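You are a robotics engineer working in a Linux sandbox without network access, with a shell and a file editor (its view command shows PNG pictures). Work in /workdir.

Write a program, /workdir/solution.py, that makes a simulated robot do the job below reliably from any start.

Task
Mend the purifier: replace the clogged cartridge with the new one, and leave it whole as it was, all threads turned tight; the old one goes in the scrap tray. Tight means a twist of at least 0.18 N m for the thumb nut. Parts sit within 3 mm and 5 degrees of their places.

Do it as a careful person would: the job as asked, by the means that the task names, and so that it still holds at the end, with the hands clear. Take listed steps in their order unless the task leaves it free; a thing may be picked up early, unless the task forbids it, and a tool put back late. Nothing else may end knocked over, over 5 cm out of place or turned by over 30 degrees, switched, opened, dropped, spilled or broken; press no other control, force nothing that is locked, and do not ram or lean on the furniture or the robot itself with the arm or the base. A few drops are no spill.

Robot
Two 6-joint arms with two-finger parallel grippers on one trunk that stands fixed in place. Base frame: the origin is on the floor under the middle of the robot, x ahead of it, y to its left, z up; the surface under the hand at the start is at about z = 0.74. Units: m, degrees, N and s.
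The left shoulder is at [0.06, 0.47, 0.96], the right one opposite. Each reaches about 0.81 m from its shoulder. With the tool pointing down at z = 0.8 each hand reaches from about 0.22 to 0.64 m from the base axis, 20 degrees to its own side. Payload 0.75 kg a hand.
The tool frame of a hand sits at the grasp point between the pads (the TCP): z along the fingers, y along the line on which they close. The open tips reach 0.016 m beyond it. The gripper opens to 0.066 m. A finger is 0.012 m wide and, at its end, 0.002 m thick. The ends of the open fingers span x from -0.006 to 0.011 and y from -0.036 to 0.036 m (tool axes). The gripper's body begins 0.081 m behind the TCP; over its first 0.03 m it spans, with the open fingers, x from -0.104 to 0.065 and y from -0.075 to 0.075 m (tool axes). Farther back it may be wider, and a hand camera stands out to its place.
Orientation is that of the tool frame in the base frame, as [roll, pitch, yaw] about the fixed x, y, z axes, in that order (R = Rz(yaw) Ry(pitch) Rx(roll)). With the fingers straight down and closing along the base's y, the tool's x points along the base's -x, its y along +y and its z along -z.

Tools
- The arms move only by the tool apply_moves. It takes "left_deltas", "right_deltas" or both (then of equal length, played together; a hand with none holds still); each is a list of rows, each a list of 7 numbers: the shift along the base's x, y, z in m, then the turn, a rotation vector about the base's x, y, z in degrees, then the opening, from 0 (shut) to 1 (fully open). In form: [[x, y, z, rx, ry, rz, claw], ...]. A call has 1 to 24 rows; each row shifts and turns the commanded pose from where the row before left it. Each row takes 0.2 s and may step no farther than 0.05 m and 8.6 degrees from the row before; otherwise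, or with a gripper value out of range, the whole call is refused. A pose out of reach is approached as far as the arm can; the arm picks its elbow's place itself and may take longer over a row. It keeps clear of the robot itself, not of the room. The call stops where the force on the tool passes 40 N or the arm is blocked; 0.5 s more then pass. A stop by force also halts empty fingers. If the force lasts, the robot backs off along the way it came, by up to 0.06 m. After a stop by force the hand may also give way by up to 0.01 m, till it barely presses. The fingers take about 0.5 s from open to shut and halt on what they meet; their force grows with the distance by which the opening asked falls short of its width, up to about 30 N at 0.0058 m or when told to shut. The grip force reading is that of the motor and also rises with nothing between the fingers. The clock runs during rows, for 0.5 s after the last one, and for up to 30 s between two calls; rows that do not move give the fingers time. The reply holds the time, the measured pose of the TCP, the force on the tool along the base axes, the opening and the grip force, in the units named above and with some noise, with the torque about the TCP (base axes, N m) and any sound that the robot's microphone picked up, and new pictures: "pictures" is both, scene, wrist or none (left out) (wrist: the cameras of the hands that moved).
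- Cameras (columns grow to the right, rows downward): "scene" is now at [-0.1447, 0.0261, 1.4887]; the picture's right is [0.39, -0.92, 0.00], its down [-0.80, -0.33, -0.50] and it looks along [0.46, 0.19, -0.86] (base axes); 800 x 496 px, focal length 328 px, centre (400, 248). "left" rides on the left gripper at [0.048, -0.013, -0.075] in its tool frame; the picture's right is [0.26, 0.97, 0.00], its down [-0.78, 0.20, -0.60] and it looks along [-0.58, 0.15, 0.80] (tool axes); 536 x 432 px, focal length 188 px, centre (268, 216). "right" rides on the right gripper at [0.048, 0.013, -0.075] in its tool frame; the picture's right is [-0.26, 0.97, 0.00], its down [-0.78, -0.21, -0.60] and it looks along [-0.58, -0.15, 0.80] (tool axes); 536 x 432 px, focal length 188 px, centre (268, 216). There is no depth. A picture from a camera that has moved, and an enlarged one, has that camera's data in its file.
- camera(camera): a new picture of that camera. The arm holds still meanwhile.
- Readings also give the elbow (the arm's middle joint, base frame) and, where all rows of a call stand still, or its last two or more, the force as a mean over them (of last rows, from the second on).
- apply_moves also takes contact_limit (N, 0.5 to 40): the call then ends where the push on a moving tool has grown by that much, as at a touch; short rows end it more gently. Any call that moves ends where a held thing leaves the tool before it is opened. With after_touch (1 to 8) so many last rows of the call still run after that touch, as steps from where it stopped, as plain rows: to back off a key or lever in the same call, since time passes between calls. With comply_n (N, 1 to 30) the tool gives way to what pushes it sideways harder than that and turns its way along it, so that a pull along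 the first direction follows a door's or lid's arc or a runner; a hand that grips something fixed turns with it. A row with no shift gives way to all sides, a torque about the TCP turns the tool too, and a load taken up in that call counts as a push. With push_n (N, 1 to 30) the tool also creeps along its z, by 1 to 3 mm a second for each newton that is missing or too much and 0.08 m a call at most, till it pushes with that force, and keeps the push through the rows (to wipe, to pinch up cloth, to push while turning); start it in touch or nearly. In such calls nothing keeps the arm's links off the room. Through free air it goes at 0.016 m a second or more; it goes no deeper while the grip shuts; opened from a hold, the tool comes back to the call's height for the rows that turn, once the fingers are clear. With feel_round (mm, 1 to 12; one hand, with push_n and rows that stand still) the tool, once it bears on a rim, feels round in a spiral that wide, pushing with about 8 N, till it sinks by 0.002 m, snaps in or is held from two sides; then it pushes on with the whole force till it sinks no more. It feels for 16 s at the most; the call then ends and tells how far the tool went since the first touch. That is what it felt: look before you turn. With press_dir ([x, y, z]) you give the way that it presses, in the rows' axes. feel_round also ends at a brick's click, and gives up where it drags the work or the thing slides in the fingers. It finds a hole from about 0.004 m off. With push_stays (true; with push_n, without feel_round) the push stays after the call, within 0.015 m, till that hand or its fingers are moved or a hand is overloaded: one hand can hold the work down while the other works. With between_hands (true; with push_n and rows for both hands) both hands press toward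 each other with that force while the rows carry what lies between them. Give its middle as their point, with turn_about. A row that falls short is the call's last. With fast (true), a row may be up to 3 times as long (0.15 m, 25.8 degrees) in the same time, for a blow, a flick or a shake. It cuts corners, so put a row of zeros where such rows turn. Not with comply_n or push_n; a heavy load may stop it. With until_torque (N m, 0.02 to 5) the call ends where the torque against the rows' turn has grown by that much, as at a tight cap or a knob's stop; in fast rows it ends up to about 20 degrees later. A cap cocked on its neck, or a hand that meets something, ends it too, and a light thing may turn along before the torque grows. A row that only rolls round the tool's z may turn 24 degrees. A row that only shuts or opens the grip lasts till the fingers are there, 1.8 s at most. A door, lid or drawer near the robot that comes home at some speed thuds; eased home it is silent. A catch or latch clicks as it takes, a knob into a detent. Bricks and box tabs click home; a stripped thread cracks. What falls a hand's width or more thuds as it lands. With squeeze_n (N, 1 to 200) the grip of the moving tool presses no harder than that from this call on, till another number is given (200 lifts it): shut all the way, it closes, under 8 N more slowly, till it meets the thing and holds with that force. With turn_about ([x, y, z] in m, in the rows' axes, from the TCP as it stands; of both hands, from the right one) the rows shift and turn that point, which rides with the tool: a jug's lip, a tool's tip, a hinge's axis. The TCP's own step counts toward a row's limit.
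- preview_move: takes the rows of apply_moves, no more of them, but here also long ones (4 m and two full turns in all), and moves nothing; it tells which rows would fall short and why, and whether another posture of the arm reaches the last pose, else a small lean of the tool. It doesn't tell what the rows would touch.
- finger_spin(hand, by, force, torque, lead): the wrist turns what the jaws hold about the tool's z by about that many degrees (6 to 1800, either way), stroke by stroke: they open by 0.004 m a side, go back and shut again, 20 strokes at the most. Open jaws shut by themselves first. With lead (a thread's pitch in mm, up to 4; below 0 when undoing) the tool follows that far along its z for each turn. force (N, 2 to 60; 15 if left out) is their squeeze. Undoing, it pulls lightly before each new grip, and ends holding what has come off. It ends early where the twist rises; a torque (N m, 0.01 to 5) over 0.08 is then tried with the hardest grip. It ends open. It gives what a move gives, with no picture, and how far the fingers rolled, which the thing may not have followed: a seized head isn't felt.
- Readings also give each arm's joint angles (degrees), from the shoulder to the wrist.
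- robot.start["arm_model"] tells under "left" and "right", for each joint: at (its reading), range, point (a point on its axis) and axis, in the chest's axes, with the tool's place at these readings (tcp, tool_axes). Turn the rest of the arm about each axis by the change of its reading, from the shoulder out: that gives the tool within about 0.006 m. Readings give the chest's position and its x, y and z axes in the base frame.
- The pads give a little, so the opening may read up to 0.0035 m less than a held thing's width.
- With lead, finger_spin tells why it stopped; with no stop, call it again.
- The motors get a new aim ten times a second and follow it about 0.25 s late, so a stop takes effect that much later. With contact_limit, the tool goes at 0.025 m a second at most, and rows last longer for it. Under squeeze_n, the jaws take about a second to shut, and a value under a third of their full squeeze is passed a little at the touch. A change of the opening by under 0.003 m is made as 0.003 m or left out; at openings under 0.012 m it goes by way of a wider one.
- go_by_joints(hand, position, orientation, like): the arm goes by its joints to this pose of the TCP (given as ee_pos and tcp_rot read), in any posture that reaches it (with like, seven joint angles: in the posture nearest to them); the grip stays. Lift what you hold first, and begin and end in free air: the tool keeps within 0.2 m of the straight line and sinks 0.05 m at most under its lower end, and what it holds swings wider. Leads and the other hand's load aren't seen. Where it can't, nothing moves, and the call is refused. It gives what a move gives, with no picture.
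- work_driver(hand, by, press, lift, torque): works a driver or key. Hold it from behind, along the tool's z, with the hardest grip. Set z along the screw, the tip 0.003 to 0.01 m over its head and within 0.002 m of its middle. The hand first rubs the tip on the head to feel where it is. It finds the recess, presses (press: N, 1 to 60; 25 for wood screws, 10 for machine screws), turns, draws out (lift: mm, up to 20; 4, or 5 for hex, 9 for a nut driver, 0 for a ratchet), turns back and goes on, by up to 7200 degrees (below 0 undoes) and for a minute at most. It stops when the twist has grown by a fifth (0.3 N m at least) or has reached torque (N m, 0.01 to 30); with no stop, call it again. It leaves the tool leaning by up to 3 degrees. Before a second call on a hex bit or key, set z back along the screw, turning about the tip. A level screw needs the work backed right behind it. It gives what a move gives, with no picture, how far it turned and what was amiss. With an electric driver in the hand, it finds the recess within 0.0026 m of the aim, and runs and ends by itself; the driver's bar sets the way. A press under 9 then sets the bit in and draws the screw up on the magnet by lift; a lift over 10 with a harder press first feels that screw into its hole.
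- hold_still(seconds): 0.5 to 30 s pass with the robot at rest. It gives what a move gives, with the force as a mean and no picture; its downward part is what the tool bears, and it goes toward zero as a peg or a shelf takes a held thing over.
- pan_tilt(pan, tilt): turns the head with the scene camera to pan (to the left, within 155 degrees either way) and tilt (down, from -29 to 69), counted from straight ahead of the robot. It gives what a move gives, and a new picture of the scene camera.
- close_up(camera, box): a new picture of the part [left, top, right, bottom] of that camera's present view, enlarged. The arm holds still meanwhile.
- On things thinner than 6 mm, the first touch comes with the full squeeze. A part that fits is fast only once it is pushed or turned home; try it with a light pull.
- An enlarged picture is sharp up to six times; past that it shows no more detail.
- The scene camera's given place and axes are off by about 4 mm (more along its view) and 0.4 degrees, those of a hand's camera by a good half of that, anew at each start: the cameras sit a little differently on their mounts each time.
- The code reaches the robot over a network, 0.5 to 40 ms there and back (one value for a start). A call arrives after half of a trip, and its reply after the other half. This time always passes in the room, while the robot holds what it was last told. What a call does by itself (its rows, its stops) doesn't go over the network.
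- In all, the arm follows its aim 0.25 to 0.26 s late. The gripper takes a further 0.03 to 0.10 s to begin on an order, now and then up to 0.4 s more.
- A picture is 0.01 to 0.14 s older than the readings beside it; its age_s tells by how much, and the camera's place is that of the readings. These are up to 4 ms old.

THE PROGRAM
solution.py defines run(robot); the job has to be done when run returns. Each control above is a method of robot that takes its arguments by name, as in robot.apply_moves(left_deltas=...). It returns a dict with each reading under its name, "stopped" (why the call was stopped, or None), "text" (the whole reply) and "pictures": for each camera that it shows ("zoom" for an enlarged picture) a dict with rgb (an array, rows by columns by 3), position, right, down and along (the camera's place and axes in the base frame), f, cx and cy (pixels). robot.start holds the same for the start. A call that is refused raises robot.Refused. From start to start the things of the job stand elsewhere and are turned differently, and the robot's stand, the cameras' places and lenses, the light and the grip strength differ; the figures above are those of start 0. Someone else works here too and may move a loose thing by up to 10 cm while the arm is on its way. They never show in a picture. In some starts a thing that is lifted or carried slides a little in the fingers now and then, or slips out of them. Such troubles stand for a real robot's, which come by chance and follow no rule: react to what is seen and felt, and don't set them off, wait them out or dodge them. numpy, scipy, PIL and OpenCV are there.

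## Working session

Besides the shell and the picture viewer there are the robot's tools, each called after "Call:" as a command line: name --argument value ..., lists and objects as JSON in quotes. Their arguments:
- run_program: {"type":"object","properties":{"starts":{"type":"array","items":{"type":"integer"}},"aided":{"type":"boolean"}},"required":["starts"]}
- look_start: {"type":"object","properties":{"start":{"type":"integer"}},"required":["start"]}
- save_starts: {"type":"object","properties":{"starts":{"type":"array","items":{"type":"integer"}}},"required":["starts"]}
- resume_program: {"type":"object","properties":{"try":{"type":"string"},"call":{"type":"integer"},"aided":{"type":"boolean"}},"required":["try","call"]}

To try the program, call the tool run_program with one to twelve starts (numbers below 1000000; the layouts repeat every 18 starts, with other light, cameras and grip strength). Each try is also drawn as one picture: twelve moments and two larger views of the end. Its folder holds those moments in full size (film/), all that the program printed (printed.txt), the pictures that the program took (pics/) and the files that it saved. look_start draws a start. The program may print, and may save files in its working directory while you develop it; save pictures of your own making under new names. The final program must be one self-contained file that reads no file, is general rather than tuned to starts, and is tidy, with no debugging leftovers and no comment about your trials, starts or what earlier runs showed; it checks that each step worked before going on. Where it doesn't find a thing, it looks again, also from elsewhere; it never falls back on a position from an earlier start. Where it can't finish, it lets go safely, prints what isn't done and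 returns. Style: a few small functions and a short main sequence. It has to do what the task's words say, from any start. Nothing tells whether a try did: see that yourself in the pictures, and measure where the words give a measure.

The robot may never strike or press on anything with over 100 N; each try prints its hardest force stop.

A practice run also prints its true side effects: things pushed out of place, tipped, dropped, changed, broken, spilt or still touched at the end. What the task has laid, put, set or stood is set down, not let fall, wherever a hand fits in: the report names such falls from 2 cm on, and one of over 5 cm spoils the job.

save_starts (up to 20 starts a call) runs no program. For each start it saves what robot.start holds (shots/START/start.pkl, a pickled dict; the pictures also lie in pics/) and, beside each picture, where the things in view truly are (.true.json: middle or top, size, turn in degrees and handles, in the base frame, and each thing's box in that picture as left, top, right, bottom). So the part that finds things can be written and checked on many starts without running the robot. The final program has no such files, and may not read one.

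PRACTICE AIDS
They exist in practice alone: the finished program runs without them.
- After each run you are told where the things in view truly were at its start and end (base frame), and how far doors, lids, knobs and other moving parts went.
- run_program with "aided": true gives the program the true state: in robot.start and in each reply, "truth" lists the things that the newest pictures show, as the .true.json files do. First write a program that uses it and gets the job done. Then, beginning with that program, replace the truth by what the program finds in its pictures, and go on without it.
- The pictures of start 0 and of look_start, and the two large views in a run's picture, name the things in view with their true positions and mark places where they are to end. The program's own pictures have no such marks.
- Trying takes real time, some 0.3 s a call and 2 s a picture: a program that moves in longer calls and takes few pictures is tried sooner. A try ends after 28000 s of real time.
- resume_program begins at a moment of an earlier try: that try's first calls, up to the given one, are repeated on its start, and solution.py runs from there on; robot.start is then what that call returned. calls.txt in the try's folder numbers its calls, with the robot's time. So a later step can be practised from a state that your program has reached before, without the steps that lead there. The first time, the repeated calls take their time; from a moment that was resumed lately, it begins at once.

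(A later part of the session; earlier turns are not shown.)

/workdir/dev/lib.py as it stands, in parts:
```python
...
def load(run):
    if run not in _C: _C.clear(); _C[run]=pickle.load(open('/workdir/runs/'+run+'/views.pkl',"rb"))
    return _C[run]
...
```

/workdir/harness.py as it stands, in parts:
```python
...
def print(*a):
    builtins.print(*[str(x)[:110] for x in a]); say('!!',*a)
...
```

```bash
cd /workdir; sed -n 381,800p part3.py; cat harness.py
```

```text
        taker.go(part.tcp(R) - back * R[:, 2], R, step=0.006)
    take(bench, taker, part)
    giver.load, part.lean = None, 0.0
    giver.grip(OPEN)
    p, R = giver.pose
    giver.go(p - 0.07 * R[:, 2], R, step=0.012)
    giver.withdraw()


def pass_to(bench, arm, part):
    """Hand a cartridge over till this hand has it by one end."""
    while bench.holder(part) is not arm or part.across:
        hand_over(bench, bench.holder(part))


def upright(part, R):
    """These tool axes, turned so that the held part stands straight."""
    return align(R @ part.in_hand[1][:, 2], UP) @ R


def lower(arm, foot, R, beyond):
    """Let the load down in short steps till something bears it; how far above this point its foot is then."""
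    goal, z = foot - R @ arm.load.in_hand[0], arm.pose[0][2]
    while z > goal[2] - beyond and arm.support < TOUCH:
        z -= 0.0025 if arm.support < 0.6 * TOUCH else 0.001
        if not arm.move(np.r_[goal[:2], z], R, touch=True):
            break
    return arm.pose[0][2] - goal[2]


def set_down(bench, arm, spot):
    """Stand the load on this spot, let go, and look that it stands."""
    part = arm.load
    R = posture(bench, arm, part, spot + UP * part.hold, part.lean)[1]
    arm.travel(spot + UP * 0.04 - R @ part.in_hand[0], R)
    see_held(arm)
    R = upright(part, R)
    arm.go(spot + UP * 0.011 - R @ part.in_hand[0], R, step=0.007)
    arm.trim(spot, part.in_hand[0])
    lower(arm, spot, R, 0.016)
    let_go(arm)
    part.axes = np.eye(3)
    bench.loose.append(part)
    arm.go(arm.pose[0] - 0.045 * R[:, 2], R, step=0.01)
    if not see(arm, part, 0.008):
        raise Trouble(f"the {part.name} does not stand where it was put")


def park(bench, part):
    set_down(bench, bench.worker, bench.block.foot + UP * bench.block.height if part is bench.ring else part.spot)


def book_spots(bench):
    booked = []
    for part in (bench.block, bench.housing, bench.nut):
        part.spot = free_spot(bench, bench.worker, part, bench.lean * (part is not bench.nut), booked)
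        booked.append(part)


def make_ready(bench, part):
    """Stand a cartridge that lies on its side, or that is out of reach, before the working hand."""
    if not bench.holder(part):
        reach = posture(bench, bench.worker, part, part.foot + UP * part.hold, bench.lean)[0]
        if part in bench.stack or reach > 0 and not part.lying:
            return
        pick(bench, bench.nearest_arm(part.foot), part)
    pass_to(bench, bench.worker, part)
    set_down(bench, bench.worker, free_spot(bench, bench.worker, part, 0.0))


def scrap(bench, part):
    """Stand the old cartridge in the tray, with whichever hand reaches there."""
    arm = bench.nearest_arm(bench.tray)
    pass_to(bench, arm, part)
    for view in wide_views(bench, arm, bench.tray + 0.06 * unit((bench.tray - arm.points[1]) * [1, 1, 0])):
        middle, inside = tray_middle(view)
        if inside > 0.04:
            bench.tray = middle
            set_down(bench, arm, middle)
            return arm.withdraw()
    raise Trouble("the scrap tray is nowhere to be seen")


def over_rod(bench, R, stages):
    """Bring the load's hole over the rod, down through these heights of its foot; the tool axes for it."""
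    arm, part = bench.worker, bench.worker.load
    arm.travel(arm.within_reach(bench.body.foot + UP * (ROD + 0.025) - R @ part.in_hand[0], R), R)
    see_held(arm)
    R = upright(part, R)
    for height, reach in zip(stages, (0.025, 0.004, 0.004)):
        see_purifier(bench, reach)
        arm.go(bench.body.foot + UP * height - R @ part.in_hand[0], R, step=0.006)
    return R


def slide_on(bench, R, entry):
    """Lower the load to its seat; where it catches, lift it a little and try beside that place."""
    arm, part, gap = bench.worker, bench.worker.load, 1.0
    for nudge in NUDGES:
        seat, axis = bench.body.foot + UP * part.seat + nudge, UP
        if gap > entry - part.seat - 0.004:
            arm.trim(seat, part.in_hand[0] + part.in_hand[1][:, 2] * (ROD - entry))
        elif part is bench.housing and gap < 0.012:
            axis = UP - nudge / part.height
        elif part is bench.new and gap < part.height:
            seat, axis = seat - nudge, UP + 0.5 * nudge / part.height
        gap = lower(arm, seat, align(UP, axis) @ R, 0.012)
        if gap < (0.0055 if part is bench.housing else 0.015):
            return
        arm.move(arm.pose[0] + UP * 0.005, R, touch=True)
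        see_held(arm)
        see_purifier(bench)
        R = upright(part, R)
    raise Trouble(f"the {part.name} does not go down the rod")


def is_seated(bench, part):
    """Look from over the rod whether a part sits at its place; of the housing, the loose lid tells that."""
    arm = bench.worker
    R = rod_posture(bench, part, bench.lean)[1]
    arm.travel(arm.within_reach(bench.body.foot + UP * (ROD + 0.03) - R @ part.pad, R), R)
    see_purifier(bench, 0.025)
    seat, demands = part.foot[2], {"least": 0.48, "shape": LID} if part is bench.housing else {}
    return see(arm, part, 0.004, **demands) and part.foot[2] < seat + 0.004


def thread(bench, part):
    """Put the held part back on the rod, and look that it sits at its place."""
    arm = bench.worker
    entry = ROD - 0.094 * (part is bench.housing)
    R = over_rod(bench, rod_posture(bench, part, part.lean)[1], (ROD + 0.014, entry + 0.012, entry + 0.006))
    slide_on(bench, R, entry)
    let_go(arm)
    bench.stack.append(part)
    arm.go(arm.pose[0] + UP * max(0.03, TABLE + ROD + 0.025 - arm.pose[0][2]), R, step=0.012)
    if not is_seated(bench, part):
        raise Trouble(f"the {part.name} does not sit at its place")


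def hover_over_nut(bench):
    arm, nut = bench.worker, bench.nut
    R = tool_axes(arm.bearing(nut.foot))
    bench.other(arm).withdraw()
    arm.grip(nut.opening)
    arm.travel(arm.within_reach(nut.tcp(R) + UP * 0.05, R), R)
    see_purifier(bench, 0.025)
    arm.go(nut.tcp(R) + UP * 0.014, R, step=0.008)
    arm.go(nut.tcp(R), R, step=0.006)


def grip_nut(bench, twist):
    """Roll the open hand to this twist, close it on the nut and bear down, so that the purifier stays put."""
    arm, nut = bench.worker, bench.nut
    bench.place_stack()
    if arm.adrift or np.linalg.norm(nut.tcp(arm.pose[1]) - arm.pose[0]) > 0.01:
        hover_over_nut(bench)
    arm.roll(twist - arm.twist)
    see_purifier(bench)
    expected = nut.foot
    if not see(arm, nut, 0.004, least=0.35):
        raise Trouble("the thumb nut does not show on the rod")
    nut.foot, nut.axes = (nut.foot + expected) / 2, np.eye(3)
    nut.lift = nut.foot[2] - bench.body.foot[2] - nut.seat
    R = tool_axes(arm.bearing(nut.foot) + np.radians(twist))
    if np.linalg.norm(nut.tcp(R) - arm.pose[0]) + 0.15 * np.hypot(*arm.pose[1][:2, 2]) > 0.005:
        arm.move(nut.tcp(R), R)
    arm.trim(nut.tcp(R), np.zeros(3), level=True)
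    shut_on(arm, nut)
    nut.sit_in(arm)
    arm.move(arm.pose[0] - UP * 0.006, arm.pose[1], touch=True)


def comes_away(arm):
    """Pull lightly on what the fingers hold: true if it follows, else the hand eases back."""
    p, R = arm.pose
    for rise in np.arange(0.001, 0.03, 0.0015):
        arm.move(p + UP * rise, R, touch=True)
        if arm.support < -PULL:
            arm.move(p, R, touch=True)
            return False
        if arm.pose[0][2] > p[2] + 0.0055:
            break
    return True


def unscrew(bench):
    """Turn the nut off, stroke by stroke, till it follows a light pull."""
    arm, nut = bench.worker, bench.nut
    for _ in range(16):
        grip_nut(bench, -STROKE)
        arm.roll(2 * STROKE)
        nut.lift += LEAD
        if nut.lift > 0.0055 and comes_away(arm) and arm.width > nut.width - 0.006:
            arm.load = nut
            return bench.stack.remove(nut)
        arm.release(nut.opening)
    raise Trouble("the thumb nut does not come off")


def start_nut(bench, nut):
    """Set the held nut on the rod's tip and turn it till its thread holds against a light pull."""
    arm = bench.worker
    for nudge in NUDGES[:10:2]:
        R = over_rod(bench, tool_axes(arm.bearing(bench.body.foot) + np.radians(STROKE)), (ROD + 0.012, ROD + 0.005))
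        if abs(nut.in_hand[0][0]) > 0.0045:
            break
        arm.trim(bench.body.foot + nudge, nut.in_hand[0])
        lower(arm, bench.body.foot + UP * ROD + nudge, R, 0.012)
        arm.roll(-STROKE - arm.twist, step=12)
        if not comes_away(arm):
            let_go(arm)
            nut.lift = 0.007
            return bench.stack.append(nut)
    park(bench, nut)
    raise Trouble("the thumb nut does not take the thread as it is held")


def tighten(bench):
    """Run the nut down, slowly near its seat, and turn on till the wrist reads well over the twist asked."""
    arm, nut = bench.worker, bench.nut
    if nut not in bench.stack:
        carry(bench, nut, start_nut)
    for _ in range(16):
        grip_nut(bench, STROKE)
        stopped = not arm.roll(-STROKE - arm.twist, step=3 if nut.lift < 0.0035 else 15, until_torque=0.2)
        for _ in range(10):
            if arm.torque > TIGHT or not stopped and arm.torque < 0.12:
                break
            arm.roll(-1.5)
        tight = arm.torque > TIGHT
        nut.lift -= LEAD * (not stopped)
        arm.release(nut.opening)
        if tight and nut.lift > 0.005:
            raise Trouble("the thumb nut jams above its seat")
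        if tight:
            return
    raise Trouble("the thumb nut does not get tight")


def carry(bench, part, deliver):
    """Take a part from wherever it is now, unless a hand has it already, and deliver it."""
    if deliver is thread and part in bench.stack and is_seated(bench, part):
        return
    if part is bench.nut and part in bench.stack:
        unscrew(bench)
    if part is bench.new:
        make_ready(bench, part)
    if not bench.holder(part):
        pick(bench, bench.nearest_arm(part.foot) if part is bench.old and part in bench.loose else bench.worker, part)
    deliver(bench, part)


def back_off(bench, arm):
    """After a mishap: note where a lost load must have gone, and get the hand clear."""
    if arm.lost_load:
        part = arm.load
        let_go(arm)
        on_rod = np.linalg.norm((part.foot - bench.body.foot)[:2]) < 0.008 and part.foot[2] < TABLE + ROD + 0.012
        (bench.stack if on_rod else bench.loose).append(part)
        part.foot, part.axes = np.r_[part.foot[:2], TABLE], np.eye(3)
    if not arm.load and arm.claw < 0.5:
        arm.grip(max(0.045, arm.width + 0.012))
    p, R = arm.pose
    if p[2] < 1.0 and R[2, 2] < -0.7:
        arm.move(p + UP * 0.05, R, step=0.012, touch=True)
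    elif R[2, 2] > -0.7 and not arm.load:
        arm.move(p - 0.05 * R[:, 2], R, step=0.012, touch=True)


def persist(bench, part, step):
    """Run a step; after a mishap, look for its part again and start the step anew."""
    for attempt in range(5):
        try:
            if attempt:
                for arm in bench.arms:
                    back_off(bench, arm)
                if part in bench.loose:
                    find(bench, part)
                elif attempt > 1 and bench.worker:
                    find(bench, bench.body)
                if attempt > 2 and part in bench.stack and not is_seated(bench, part):
                    bench.stack.remove(part)
                    bench.loose.append(part)
                    find(bench, part)
            return step()
        except (Trouble, bench.robot.Refused) as trouble:
            print("Mishap:", trouble)
    raise Trouble("the mishaps go on")


def clear_hands(bench):
    """Stand whatever a hand still holds on the table, and take both hands away."""
    for arm in bench.arms:
        try:
            if arm.load:
                back_off(bench, arm)
            if arm.load:
                set_down(bench, arm, free_spot(bench, arm, arm.load, arm.load.lean))
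        except (Trouble, bench.robot.Refused) as trouble:
            print("Mishap:", trouble)
        try:
            back_off(bench, arm)
            arm.withdraw()
        except (Trouble, bench.robot.Refused) as trouble:
            print("Mishap:", trouble)


def steps(bench):
    """The job as a list of steps: what each is, the part that it concerns, and how it is done."""
    def moving(words, parts, deliver):
        return [(words.format(part.name), part, partial(carry, bench, part, deliver)) for part in parts]

    return [("look the table over", None, partial(survey, bench)),
            ("stand the new cartridge ready", bench.new, partial(make_ready, bench, bench.new)),
            ("find room for the parts", None, partial(book_spots, bench)),
            *moving("take the {} off", (bench.nut, bench.housing, bench.block, bench.ring), park),
            *moving("put the {} in the scrap tray", (bench.old,), scrap),
            *moving("put the {} on", (bench.new, bench.ring, bench.block, bench.housing), thread),
            *moving("start the {} on its thread", (bench.nut,), start_nut),
            ("turn the thumb nut tight", bench.nut, partial(tighten, bench))]


def run(robot):
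    bench = Bench(robot)
    todo = steps(bench)
    try:
        while todo:
            persist(bench, *todo[0][1:])
            todo.pop(0)
    except Trouble:
        print("Not done:", "; ".join(step[0] for step in todo))
    clear_hands(bench)


import pickle, json, time, os, traceback, builtins
np.set_printoptions(precision=4,suppress=True,linewidth=190)
OUT=open('out.txt','w')
def say(*a):
    builtins.print(*a,file=OUT); OUT.flush()
def print(*a):
    builtins.print(*[str(x)[:110] for x in a]); say('!!',*a)
class Spy:
    def __init__(s,robot,tape=None):
        s.r=robot; s.Refused=robot.Refused; s.n=0; s.old=tape or []; s.start=s.old[0][2] if tape else robot.start
        s.truth=s.start.get('truth'); s.tape=[('start',{},s.start)]; s.cpu=time.process_time()
    def __getattr__(s,name):
        def f(**kw):
            cpu=time.process_time()-s.cpu; s.n+=1
            if s.n<len(s.old):
                assert s.old[s.n][0]==name,(s.n,name,s.old[s.n][0]); r=s.old[s.n][2]
            else: r=getattr(s.r,name)(**kw)
            s.tape.append((name,kw,r)); s.cpu=time.process_time()
            if r.get('truth'): s.truth=r['truth']
            side=kw.get('hand') or ('left' if 'left_deltas' in kw else 'right' if 'right_deltas' in kw else None)
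            slow=f'cpu={cpu:.1f}' if cpu>1.5 else ''
            if side:
                extra=r['text'].split('clock:')[0].strip(); arm=ARMS[side]
                opts={k:v for k,v in kw.items() if 'deltas' not in k and k!='hand'}
                q=np.radians(r[side+'_joint angles'])[JOINTS]; p=np.array(r[side+'_ee_pos']); p=(p+arm.fk(q+arm.offsets)[0]-arm.fk(q)[0]-[0,0,TABLE])*1000
                say(f"   #{s.n} t={r['clock']} {side[0]} p={p.round(1).tolist()} F={r[side+'_wrist_force']} Mz={r[side+'_moment'][2]} j4={r[side+'_joint angles'][3]} j7={r[side+'_joint angles'][6]} w={r[side+'_width']}",opts or '',(r['stopped'] or '').split(' (the readings')[0],extra if extra not in('done','') else '',[(k,v) for k,v in r.items() if k!='text' and isinstance(v,(str,list)) and not k.startswith(('left','right','chest','stopped','truth','head'))] or '',slow)
            else: say(f"   #{s.n} {name}",slow)
            return r
        return f
VIEWS=[]; ARMS={}; FITS=[]
_init=View.__init__
def _view(s,arm,pic):
    _init(s,arm,pic); s.n=arm.robot.n
    VIEWS.append(dict(n=s.n,side=arm.side,pic=pic,width=arm.width,offsets=arm.offsets.copy(),eye=arm.eye.copy(),read=s.read,truth=arm.robot.truth))
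View.__init__=_view
_ainit=Arm.__init__
def _arm(s,robot,side): ARMS[side]=s; _ainit(s,robot,side)
Arm.__init__=_arm
mm=lambda v:(np.asarray(v)*1000).round(1).tolist()
_fit=fit; QUIET=[0]
def fit(view,shape,p,R=np.eye(3),reach=0.01,depth=0.003,tilt=0.001,cover=None):
    out=_fit(view,shape,p,R,reach,depth,tilt,cover)
    FITS.append(dict(n=view.n,shape=(shape.solids,shape.rims,shape.sides),p=p,R=R,args=(reach,depth,tilt),cover=cover and ((cover[0].solids,cover[0].rims,cover[0].sides),cover[1],cover[2]),out=out))
    if not QUIET[0]: say(f'      fit@{view.n} q={out[0]:.2f} moved={mm(out[1]-p)} at={mm(out[1]-[0,0,TABLE])} axis={mm(out[2][:,2])}')
    return out
def _wrap(name,show=False,quiet=False):
    f=globals()[name]
    def g(*a,**k):
        if not quiet: say(f'> {name}',*[getattr(x,'name',None) or getattr(x,'side','') if isinstance(x,(Part,Arm)) else '' for x in a])
        QUIET[0]+=quiet
        try: r=f(*a,**k)
        finally: QUIET[0]-=quiet
        if show: say(f'< {name}',show(r,*a))
        return r
    globals()[name]=g
def tru(name):
    return [(t['name'],t.get('centre'),t.get('yaw'),t.get('tilt')) for t in ARMS['left'].robot.truth or [] if t['name'] in name]
for _n in 'find_tray survey pick hand_over set_down scrap thread unscrew start_nut tighten back_off hover_over_nut'.split(): _wrap(_n)
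_wrap('comes_away',lambda r,a:r)
_wrap('see_held',lambda r,a:(mm(a.load.in_hand[0]),mm(a.load.in_hand[1][:,2])))
_wrap('find',lambda r,b,p:(p.foot,p.axes[:,2]))
_wrap('fit_whole',lambda r,v,n:(v.n,round(r[0],2),r[1],r[2][:,2]),True)
_wrap('calibrate',lambda r,b,a:(r[0],np.degrees(a.offsets)))
_wrap('calibrate_camera',lambda r,a:(mm(a.eye-a.given_eye)))
_wrap('free_spot',lambda r,b,*_:(r,np.degrees(b.lean)))
_wrap('tray_middle',lambda r,v:r)
_wrap('lower',lambda r,a,foot,*_:(mm(r),mm(foot-[0,0,TABLE]),mm(a.load.in_hand[0])))
_wrap('over_rod',lambda r,b,*_:(mm(b.worker.pose[0]+b.worker.pose[1]@b.worker.load.in_hand[0]-b.body.foot),tru(('thumb nut','new cartridge','purifier base'))))
_wrap('take',lambda r,b,a,p:(mm(p.in_hand[0]),mm(p.in_hand[1][:,2])))
_wrap('grip_nut',lambda r,b,t:(mm(b.worker.pose[0]-b.nut.tcp(b.worker.pose[1])),mm(b.nut.lift),tru(('thumb nut','purifier base'))))
_run=run
def run(robot):
    tape=None
    if os.path.exists('/workdir/resume.txt'):
        name,n=open('/workdir/resume.txt').read().split(); tape=pickle.load(open(f'/workdir/runs/{name}/views.pkl','rb'))[2][:int(n)+1]
    robot=Spy(robot,tape)
    try: _run(robot)
    except Exception: say(traceback.format_exc()); print('ERR',traceback.format_exc()[-100:])
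    finally: pickle.dump((VIEWS,robot.start,robot.tape,FITS),open('views.pkl','wb'))
```

```bash
cd /workdir/dev; cat lib.py; echo ------; cat nutup2.py; echo ------; cat nutside.py; echo ------; cat spots.py; cat ed.py
```

```text
import sys, pickle, numpy as np, cv2
sys.path.insert(0,'/workdir/dev')
from util import tile
np.set_printoptions(precision=4,suppress=True,linewidth=170)
def source(*parts):
    g={}
    exec(compile(''.join(open('/workdir/'+p).read() for p in parts),'sol','exec'),g)
    return g
class Fake:
    def __init__(s,start): s.start=start
class Lazy(dict):
    def __getitem__(s,n):
        v=dict.__getitem__(s,n); g=s.g
        a=g['Arm'](Fake(s.start),v['side']); a.offsets=v['offsets']; a.eye=v['eye']; a.read=v['read']; a.width=v['width']
        w=g['View'](a,v['pic']); w.truth=v['truth']; w.n=v['n']; return w
_C={}
def load(run):
    if run not in _C: _C.clear(); _C[run]=pickle.load(open('/workdir/runs/'+run+'/views.pkl',"rb"))
    return _C[run]
def views(g,run):
    V,start=load(run)[:2]; out=Lazy({v['n']:v for v in V}); out.g=g; out.start=start
    return out,start
def overlay(g,w,items,s=2):
    im=cv2.resize(w.rgb,None,fx=s,fy=s,interpolation=cv2.INTER_CUBIC)
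    for it,col in zip(items,[(255,0,0),(0,255,0),(255,0,255),(0,255,255),(255,255,0)]*3):
        X,uv,n=g['trace'](w,*it)
        for u in uv: cv2.circle(im,(int((u[0]+.5)*s),int((u[1]+.5)*s)),1,col,-1)
    cv2.putText(im,str(getattr(w,'n','')),(5,25),0,0.8,(255,255,0),2)
    return im
def shape_of(g,s):
    return g['Shape'](*[1000*np.array(x) for x in s])
def fits(run):
    return load(run)[3]
def shrunk(g,w,k):
    import copy
    v=copy.copy(w); v.rgb=cv2.resize(w.rgb,None,fx=1/k,fy=1/k,interpolation=cv2.INTER_AREA); v.f=w.f/k; v.centre=(w.centre+.5)/k-.5
    v.log=np.log(cv2.GaussianBlur(v.rgb.astype(np.float32),(0,0),1.0)+15); v.slopes=[cv2.Sobel(v.log,-1,*o)/8 for o in ((1,0),(0,1))]
    return v
------
from lib import *
g=source('part1.py','part2.py','part3.py'); Shape=g['Shape']; UP=g['UP']; NUT=g['NUT']
rs=np.arange(3.6,9.2,0.2)
def ring_score(w,c,r):
    X,uv,n=g['trace'](w,Shape([],[(r,0)]),c,np.eye(3))
    st=np.linspace(-0.001,0.001,9); sh=np.stack(np.meshgrid(st,st,[0]),-1).reshape(-1,3)
    s=w.edge(w.pixel(X[:,None]+sh),n); return (s/(s+0.04)).mean(0).max()
for run in sys.argv[1:]:
    V,_=views(g,run)
    for f in fits(run):
        if abs(f['shape'][0][-1][0]-0.0135)>1e-4 or len(f['shape'][0])!=2 or f['out'][0]<0.4 or f['out'][1][2]>0.76: continue
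        w=V[f['n']]; p=f['out'][1]; t=[t['tilt'] for t in w.truth if 'nut' in t['name']]; w=w.coarse(p,0.00025)
        a=[ring_score(w,p+UP*.015,r) for r in (4.0,4.25,4.5,4.75,5.0)]; b=[ring_score(w,p+UP*.0195,r) for r in (4.25,4.5,4.75,5.0,5.25,5.5)]
        print(f"{run[9:]} #{f['n']} d={np.linalg.norm(w.eye-p)*1000:.0f} t={t}",(np.array(a)*100).round().astype(int),(np.array(b)*100).round().astype(int),f'{b[4]-a[1]:.2f}',flush=True)
------
from lib import *
import time
g=source('part1.py','part2.py','part3.py'); Shape=g['Shape']; UP=g['UP']
S=Shape([(8.5,0,5),(13.5,5,15)],[(13.7,14),(12.9,15),(4.25,15),(13.7,4.5),(8.5,0)],[(13.9,5,14),(8.5,0,4.5)])
V,_=views(g,'021_start152'); ims=[]; seen=0
for f in fits('021_start152'):
    if f['n']<237 or f['n']>370: continue
    w=V[f['n']]; near=np.linalg.norm(f['p'][:2]-[.4915,.161])<0.03
    if not near and f['n']%4: continue
    p=np.r_[f['p'][:2],.74]; t=time.time(); res=[]
    for h in np.radians(np.arange(0,360,30)):
        a=np.array([np.cos(h),np.sin(h),0])
        res.append(g['fit'](w,S,p+UP*.0135-a*.0075,np.c_[UP,np.cross(a,UP),a],0.025,0.005,(0.2,0.003)))
    q,P,R=g['best'](res)
    print(f['n'],near,f"d={np.linalg.norm(w.eye-p)*1000:.0f} stand {f['out'][0]:.2f}",[round(r[0]*100) for r in res],(P*1000).round(1),np.degrees(np.arctan2(R[1,2],R[0,2])).round(),f'{time.time()-t:.1f}s',flush=True)
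    if near:
        im=overlay(g,w,[(S,P,R)],4); u=(w.pixel(P)*4).astype(int); im=cv2.getRectSubPix(im,(400,400),(float(u[0]),float(u[1]))); ims.append(im)
tile(ims[:6],'/tmp/a.png',3)
------
# replay the survey of finished runs from their tapes and show the postures and spots that the present code books
from lib import *
g=source('part1.py','part2.py','part3.py')
class Tape:
    class Refused(Exception): pass
    def __init__(s,tape): s.t=tape; s.start=tape[0][2]; s.n=0
    def __getattr__(s,name):
        def f(**kw):
            s.n+=1; assert s.t[s.n][0]==name,(s.n,name,s.t[s.n][0]); return s.t[s.n][2]
        return f
for run in sys.argv[1:]:
    try:
        b=g['Bench'](Tape(load(run)[2])); g['survey'](b)
        lying=b.new.lying; reach=g['posture'](b,b.worker,b.new,b.new.foot+g['UP']*b.new.hold,b.lean)[0]
        if lying or reach<=0:
            b.loose=[]; s=g['free_spot'](b,b.worker,b.new,0.0); b.new.foot,b.new.axes=s,np.eye(3); b.loose=[b.new]
        g['book_spots'](b)
        out=[]
        for p in (b.block,b.housing,b.nut):
            out.append((p.name[:6],p.spot[:2].round(2).tolist(),round(1000*g['posture'](b,b.worker,p,p.spot+g['UP']*p.hold,b.lean*(p is not b.nut),0.165)[0])))
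        print(run,b.worker.side,'lean',np.degrees(b.lean).round(),'rod',[round(1000*g['rod_posture'](b,p,b.lean)[0]) for p in (b.housing,b.old,b.ring)],'new',b.new.foot[:2].round(2),lying,out,flush=True)
    except Exception as e: print(run,'ERR',repr(e),flush=True)
def sub(path, old, new, n=1):
    s=open(path).read(); assert s.count(old)==n,(path,old[:60],s.count(old)); open(path,'w').write(s.replace(old,new))
def cut(path, start, end, new):
    s=open(path).read(); a=s.index(start); b=s.index(end,a) if end else len(s); open(path,'w').write(s[:a]+new+s[b:])
```

```bash
cd /workdir; cp part1.py dev/part1_v8.py; cp part2.py dev/part2_v8.py; cp part3.py dev/part3_v8.py; mv part?_v[34].py dev/; ls runs | tail -15; ls shots | head -30; python - <<'E'
import json,glob
for s in (0,1,2,5):
    f=sorted(glob.glob(f'/workdir/shots/{s}/pics/*scene.true.json'))
    if f:
        d=json.load(open(f[0])); d=d if isinstance(d,list) else d.get('things',d)
        print(s,[(t['name'],t.get('size')) for t in d])
E
```

```text
020_start147
020_start149
020_start155
021_start148
021_start150
021_start152
021_start154
021_start156
021_start157
021_start158
021_start159
021_start160
021_start162
021_start163
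021_start173
0
1
10
11
12
13
14
15
16
17
2
3
4
5
6
7
8
9
0 [('purifier base', [0.139, 0.124, 0.142]), ('carbon block', [0.04, 0.04, 0.022]), ('clear housing', [0.058, 0.058, 0.1]), ('housing lid', [0.058, 0.058, 0.016]), ('new cartridge', [0.04, 0.04, 0.06]), ('thumb nut', [0.028, 0.028, 0.015]), ('clogged cartridge', [0.04, 0.04, 0.06]), ('filter scrap', [0.134, 0.104]), ('parts board', [0.1, 0.1, 0.024]), ('scrap tray', [0.14, 0.11, 0.03]), ('leaflet', [0.42, 0.193, 0.265])]
1 [('purifier base', [0.139, 0.124, 0.142]), ('centring ring', [0.034, 0.034, 0.008]), ('centring ring', [0.034, 0.034, 0.008]), ('carbon block', [0.04, 0.04, 0.022]), ('clear housing', [0.058, 0.058, 0.1]), ('housing lid', [0.058, 0.058, 0.016]), ('new cartridge', [0.04, 0.04, 0.06]), ('thumb nut', [0.028, 0.028, 0.015]), ('clogged cartridge', [0.04, 0.04, 0.06]), ('filter scrap', [0.134, 0.104]), ('parts board', [0.1, 0.1, 0.024]), ('scrap tray', [0.14, 0.11, 0.03]), ('leaflet', [0.42, 0.193, 0.265])]
2 [('purifier base', [0.139, 0.124, 0.142]), ('centring ring', [0.034, 0.034, 0.008]), ('centring ring', [0.034, 0.034, 0.008]), ('carbon block', [0.04, 0.04, 0.022]), ('clear housing', [0.058, 0.058, 0.1]), ('housing lid', [0.058, 0.058, 0.016]), ('new cartridge', [0.04, 0.04, 0.06]), ('thumb nut', [0.028, 0.028, 0.015]), ('clogged cartridge', [0.04, 0.04, 0.06]), ('filter scrap', [0.134, 0.104]), ('scrap tray', [0.14, 0.11, 0.03]), ('leaflet', [0.42, 0.193, 0.265]), ('parts board', [0.1, 0.1, 0.024])]
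5 [('purifier base', [0.139, 0.124, 0.142]), ('centring ring', [0.034, 0.034, 0.008]), ('centring ring', [0.034, 0.034, 0.008]), ('carbon block', [0.04, 0.04, 0.022]), ('clear housing', [0.058, 0.058, 0.1]), ('housing lid', [0.058, 0.058, 0.016]), ('new cartridge', [0.04, 0.04, 0.06]), ('thumb nut', [0.028, 0.028, 0.015]), ('clogged cartridge', [0.04, 0.04, 0.06]), ('filter scrap', [0.134, 0.104]), ('parts board', [0.1, 0.1, 0.024]), ('scrap tray', [0.14, 0.11, 0.03]), ('leaflet', [0.42, 0.193, 0.265])]
```

View /workdir/start0/pics/000_scene.png

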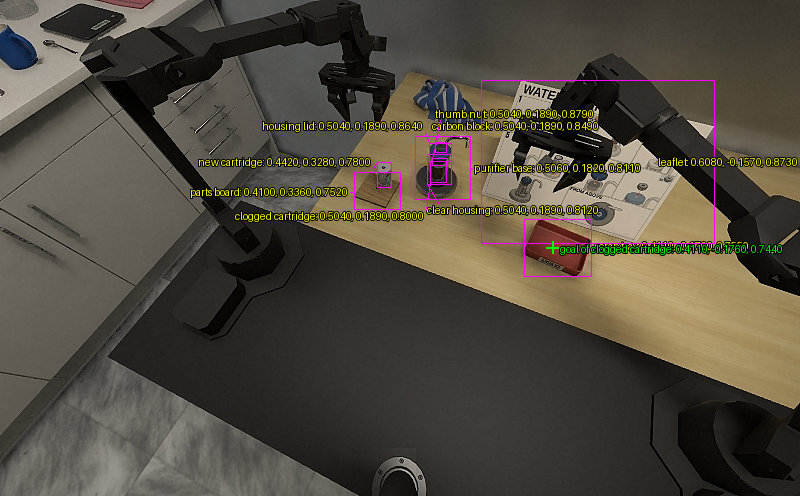

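```bash
cd /workdir; python - <<'E'
import json,glob
for s in range(18):
    f=sorted(glob.glob(f'/workdir/shots/{s}/pics/*scene.true.json'))
    d=json.load(open(f[0])); d=d if isinstance(d,list) else d.get('things',d)
    print(s,[(t['name'][:8],[round(x,2) for x in (t.get('centre') or t.get('top'))]) for t in d if t['name'] in('purifier base','new cartridge','parts board','scrap tray','leaflet')])
E
```

```text
0 [('purifier', [0.51, 0.18, 0.81]), ('new cart', [0.44, 0.33, 0.78]), ('parts bo', [0.41, 0.34, 0.75]), ('scrap tr', [0.41, -0.18, 0.76]), ('leaflet', [0.61, -0.16, 0.87])]
1 [('purifier', [0.35, 0.03, 0.81]), ('new cart', [0.42, 0.3, 0.76]), ('parts bo', [0.41, 0.2, 0.75]), ('scrap tr', [0.38, -0.33, 0.76]), ('leaflet', [0.62, -0.23, 0.87])]
2 [('purifier', [0.38, -0.03, 0.81]), ('new cart', [0.48, 0.3, 0.78]), ('scrap tr', [0.41, -0.27, 0.76]), ('leaflet', [0.66, -0.2, 0.87]), ('parts bo', [0.5, 0.25, 0.75])]
3 [('purifier', [0.34, 0.03, 0.81]), ('new cart', [0.32, 0.22, 0.78]), ('parts bo', [0.36, 0.2, 0.75]), ('leaflet', [0.57, -0.29, 0.87]), ('scrap tr', [0.35, -0.36, 0.76])]
4 [('purifier', [0.48, 0.08, 0.81]), ('new cart', [0.51, 0.22, 0.76]), ('scrap tr', [0.38, -0.31, 0.76]), ('parts bo', [0.41, 0.25, 0.75]), ('leaflet', [0.62, -0.25, 0.87])]
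5 [('purifier', [0.36, 0.12, 0.81]), ('new cart', [0.46, 0.32, 0.78]), ('parts bo', [0.41, 0.29, 0.75]), ('scrap tr', [0.38, -0.23, 0.76]), ('leaflet', [0.59, -0.19, 0.87])]
6 [('purifier', [0.41, -0.06, 0.81]), ('new cart', [0.5, 0.17, 0.76]), ('parts bo', [0.42, 0.1, 0.75]), ('scrap tr', [0.38, -0.41, 0.76]), ('leaflet', [0.61, -0.27, 0.87])]
7 [('purifier', [0.4, 0.08, 0.81]), ('new cart', [0.45, 0.27, 0.78]), ('scrap tr', [0.46, -0.31, 0.76]), ('leaflet', [0.65, -0.21, 0.87]), ('parts bo', [0.48, 0.25, 0.75])]
8 [('purifier', [0.42, 0.09, 0.81]), ('new cart', [0.4, 0.36, 0.76]), ('parts bo', [0.37, 0.25, 0.75]), ('leaflet', [0.55, -0.22, 0.87]), ('scrap tr', [0.34, -0.3, 0.76])]
9 [('purifier', [0.43, -0.13, 0.81]), ('new cart', [0.43, 0.14, 0.78]), ('parts bo', [0.48, 0.14, 0.75]), ('scrap tr', [0.44, -0.37, 0.76]), ('leaflet', [0.66, -0.27, 0.87])]
10 [('purifier', [0.47, 0.12, 0.81]), ('new cart', [0.39, 0.31, 0.78]), ('parts bo', [0.36, 0.28, 0.75]), ('scrap tr', [0.33, -0.25, 0.76]), ('leaflet', [0.56, -0.2, 0.87])]
11 [('purifier', [0.35, 0.02, 0.81]), ('new cart', [0.4, 0.28, 0.78]), ('parts bo', [0.37, 0.25, 0.75]), ('leaflet', [0.55, -0.21, 0.87]), ('scrap tr', [0.34, -0.29, 0.76])]
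12 [('purifier', [0.36, 0.01, 0.81]), ('new cart', [0.39, 0.26, 0.78]), ('parts bo', [0.41, 0.3, 0.75]), ('scrap tr', [0.34, -0.23, 0.76]), ('leaflet', [0.62, -0.18, 0.87])]
13 [('purifier', [0.32, 0.01, 0.81]), ('new cart', [0.39, 0.24, 0.78]), ('parts bo', [0.42, 0.23, 0.75]), ('leaflet', [0.59, -0.18, 0.87]), ('scrap tr', [0.41, -0.32, 0.76])]
14 [('purifier', [0.35, 0.07, 0.81]), ('new cart', [0.5, 0.28, 0.78]), ('scrap tr', [0.5, -0.31, 0.76]), ('parts bo', [0.48, 0.26, 0.75]), ('leaflet', [0.73, -0.16, 0.87])]
15 [('purifier', [0.38, 0.02, 0.81]), ('new cart', [0.44, 0.33, 0.76]), ('scrap tr', [0.44, -0.28, 0.76]), ('parts bo', [0.5, 0.22, 0.75]), ('leaflet', [0.7, -0.13, 0.87])]
16 [('purifier', [0.35, 0.13, 0.81]), ('new cart', [0.39, 0.42, 0.76]), ('scrap tr', [0.35, -0.17, 0.76]), ('leaflet', [0.62, -0.15, 0.87]), ('parts bo', [0.42, 0.32, 0.75])]
17 [('purifier', [0.36, 0.06, 0.81]), ('new cart', [0.4, 0.27, 0.78]), ('parts bo', [0.41, 0.3, 0.75]), ('leaflet', [0.61, -0.13, 0.87]), ('scrap tr', [0.4, -0.27, 0.76])]
```

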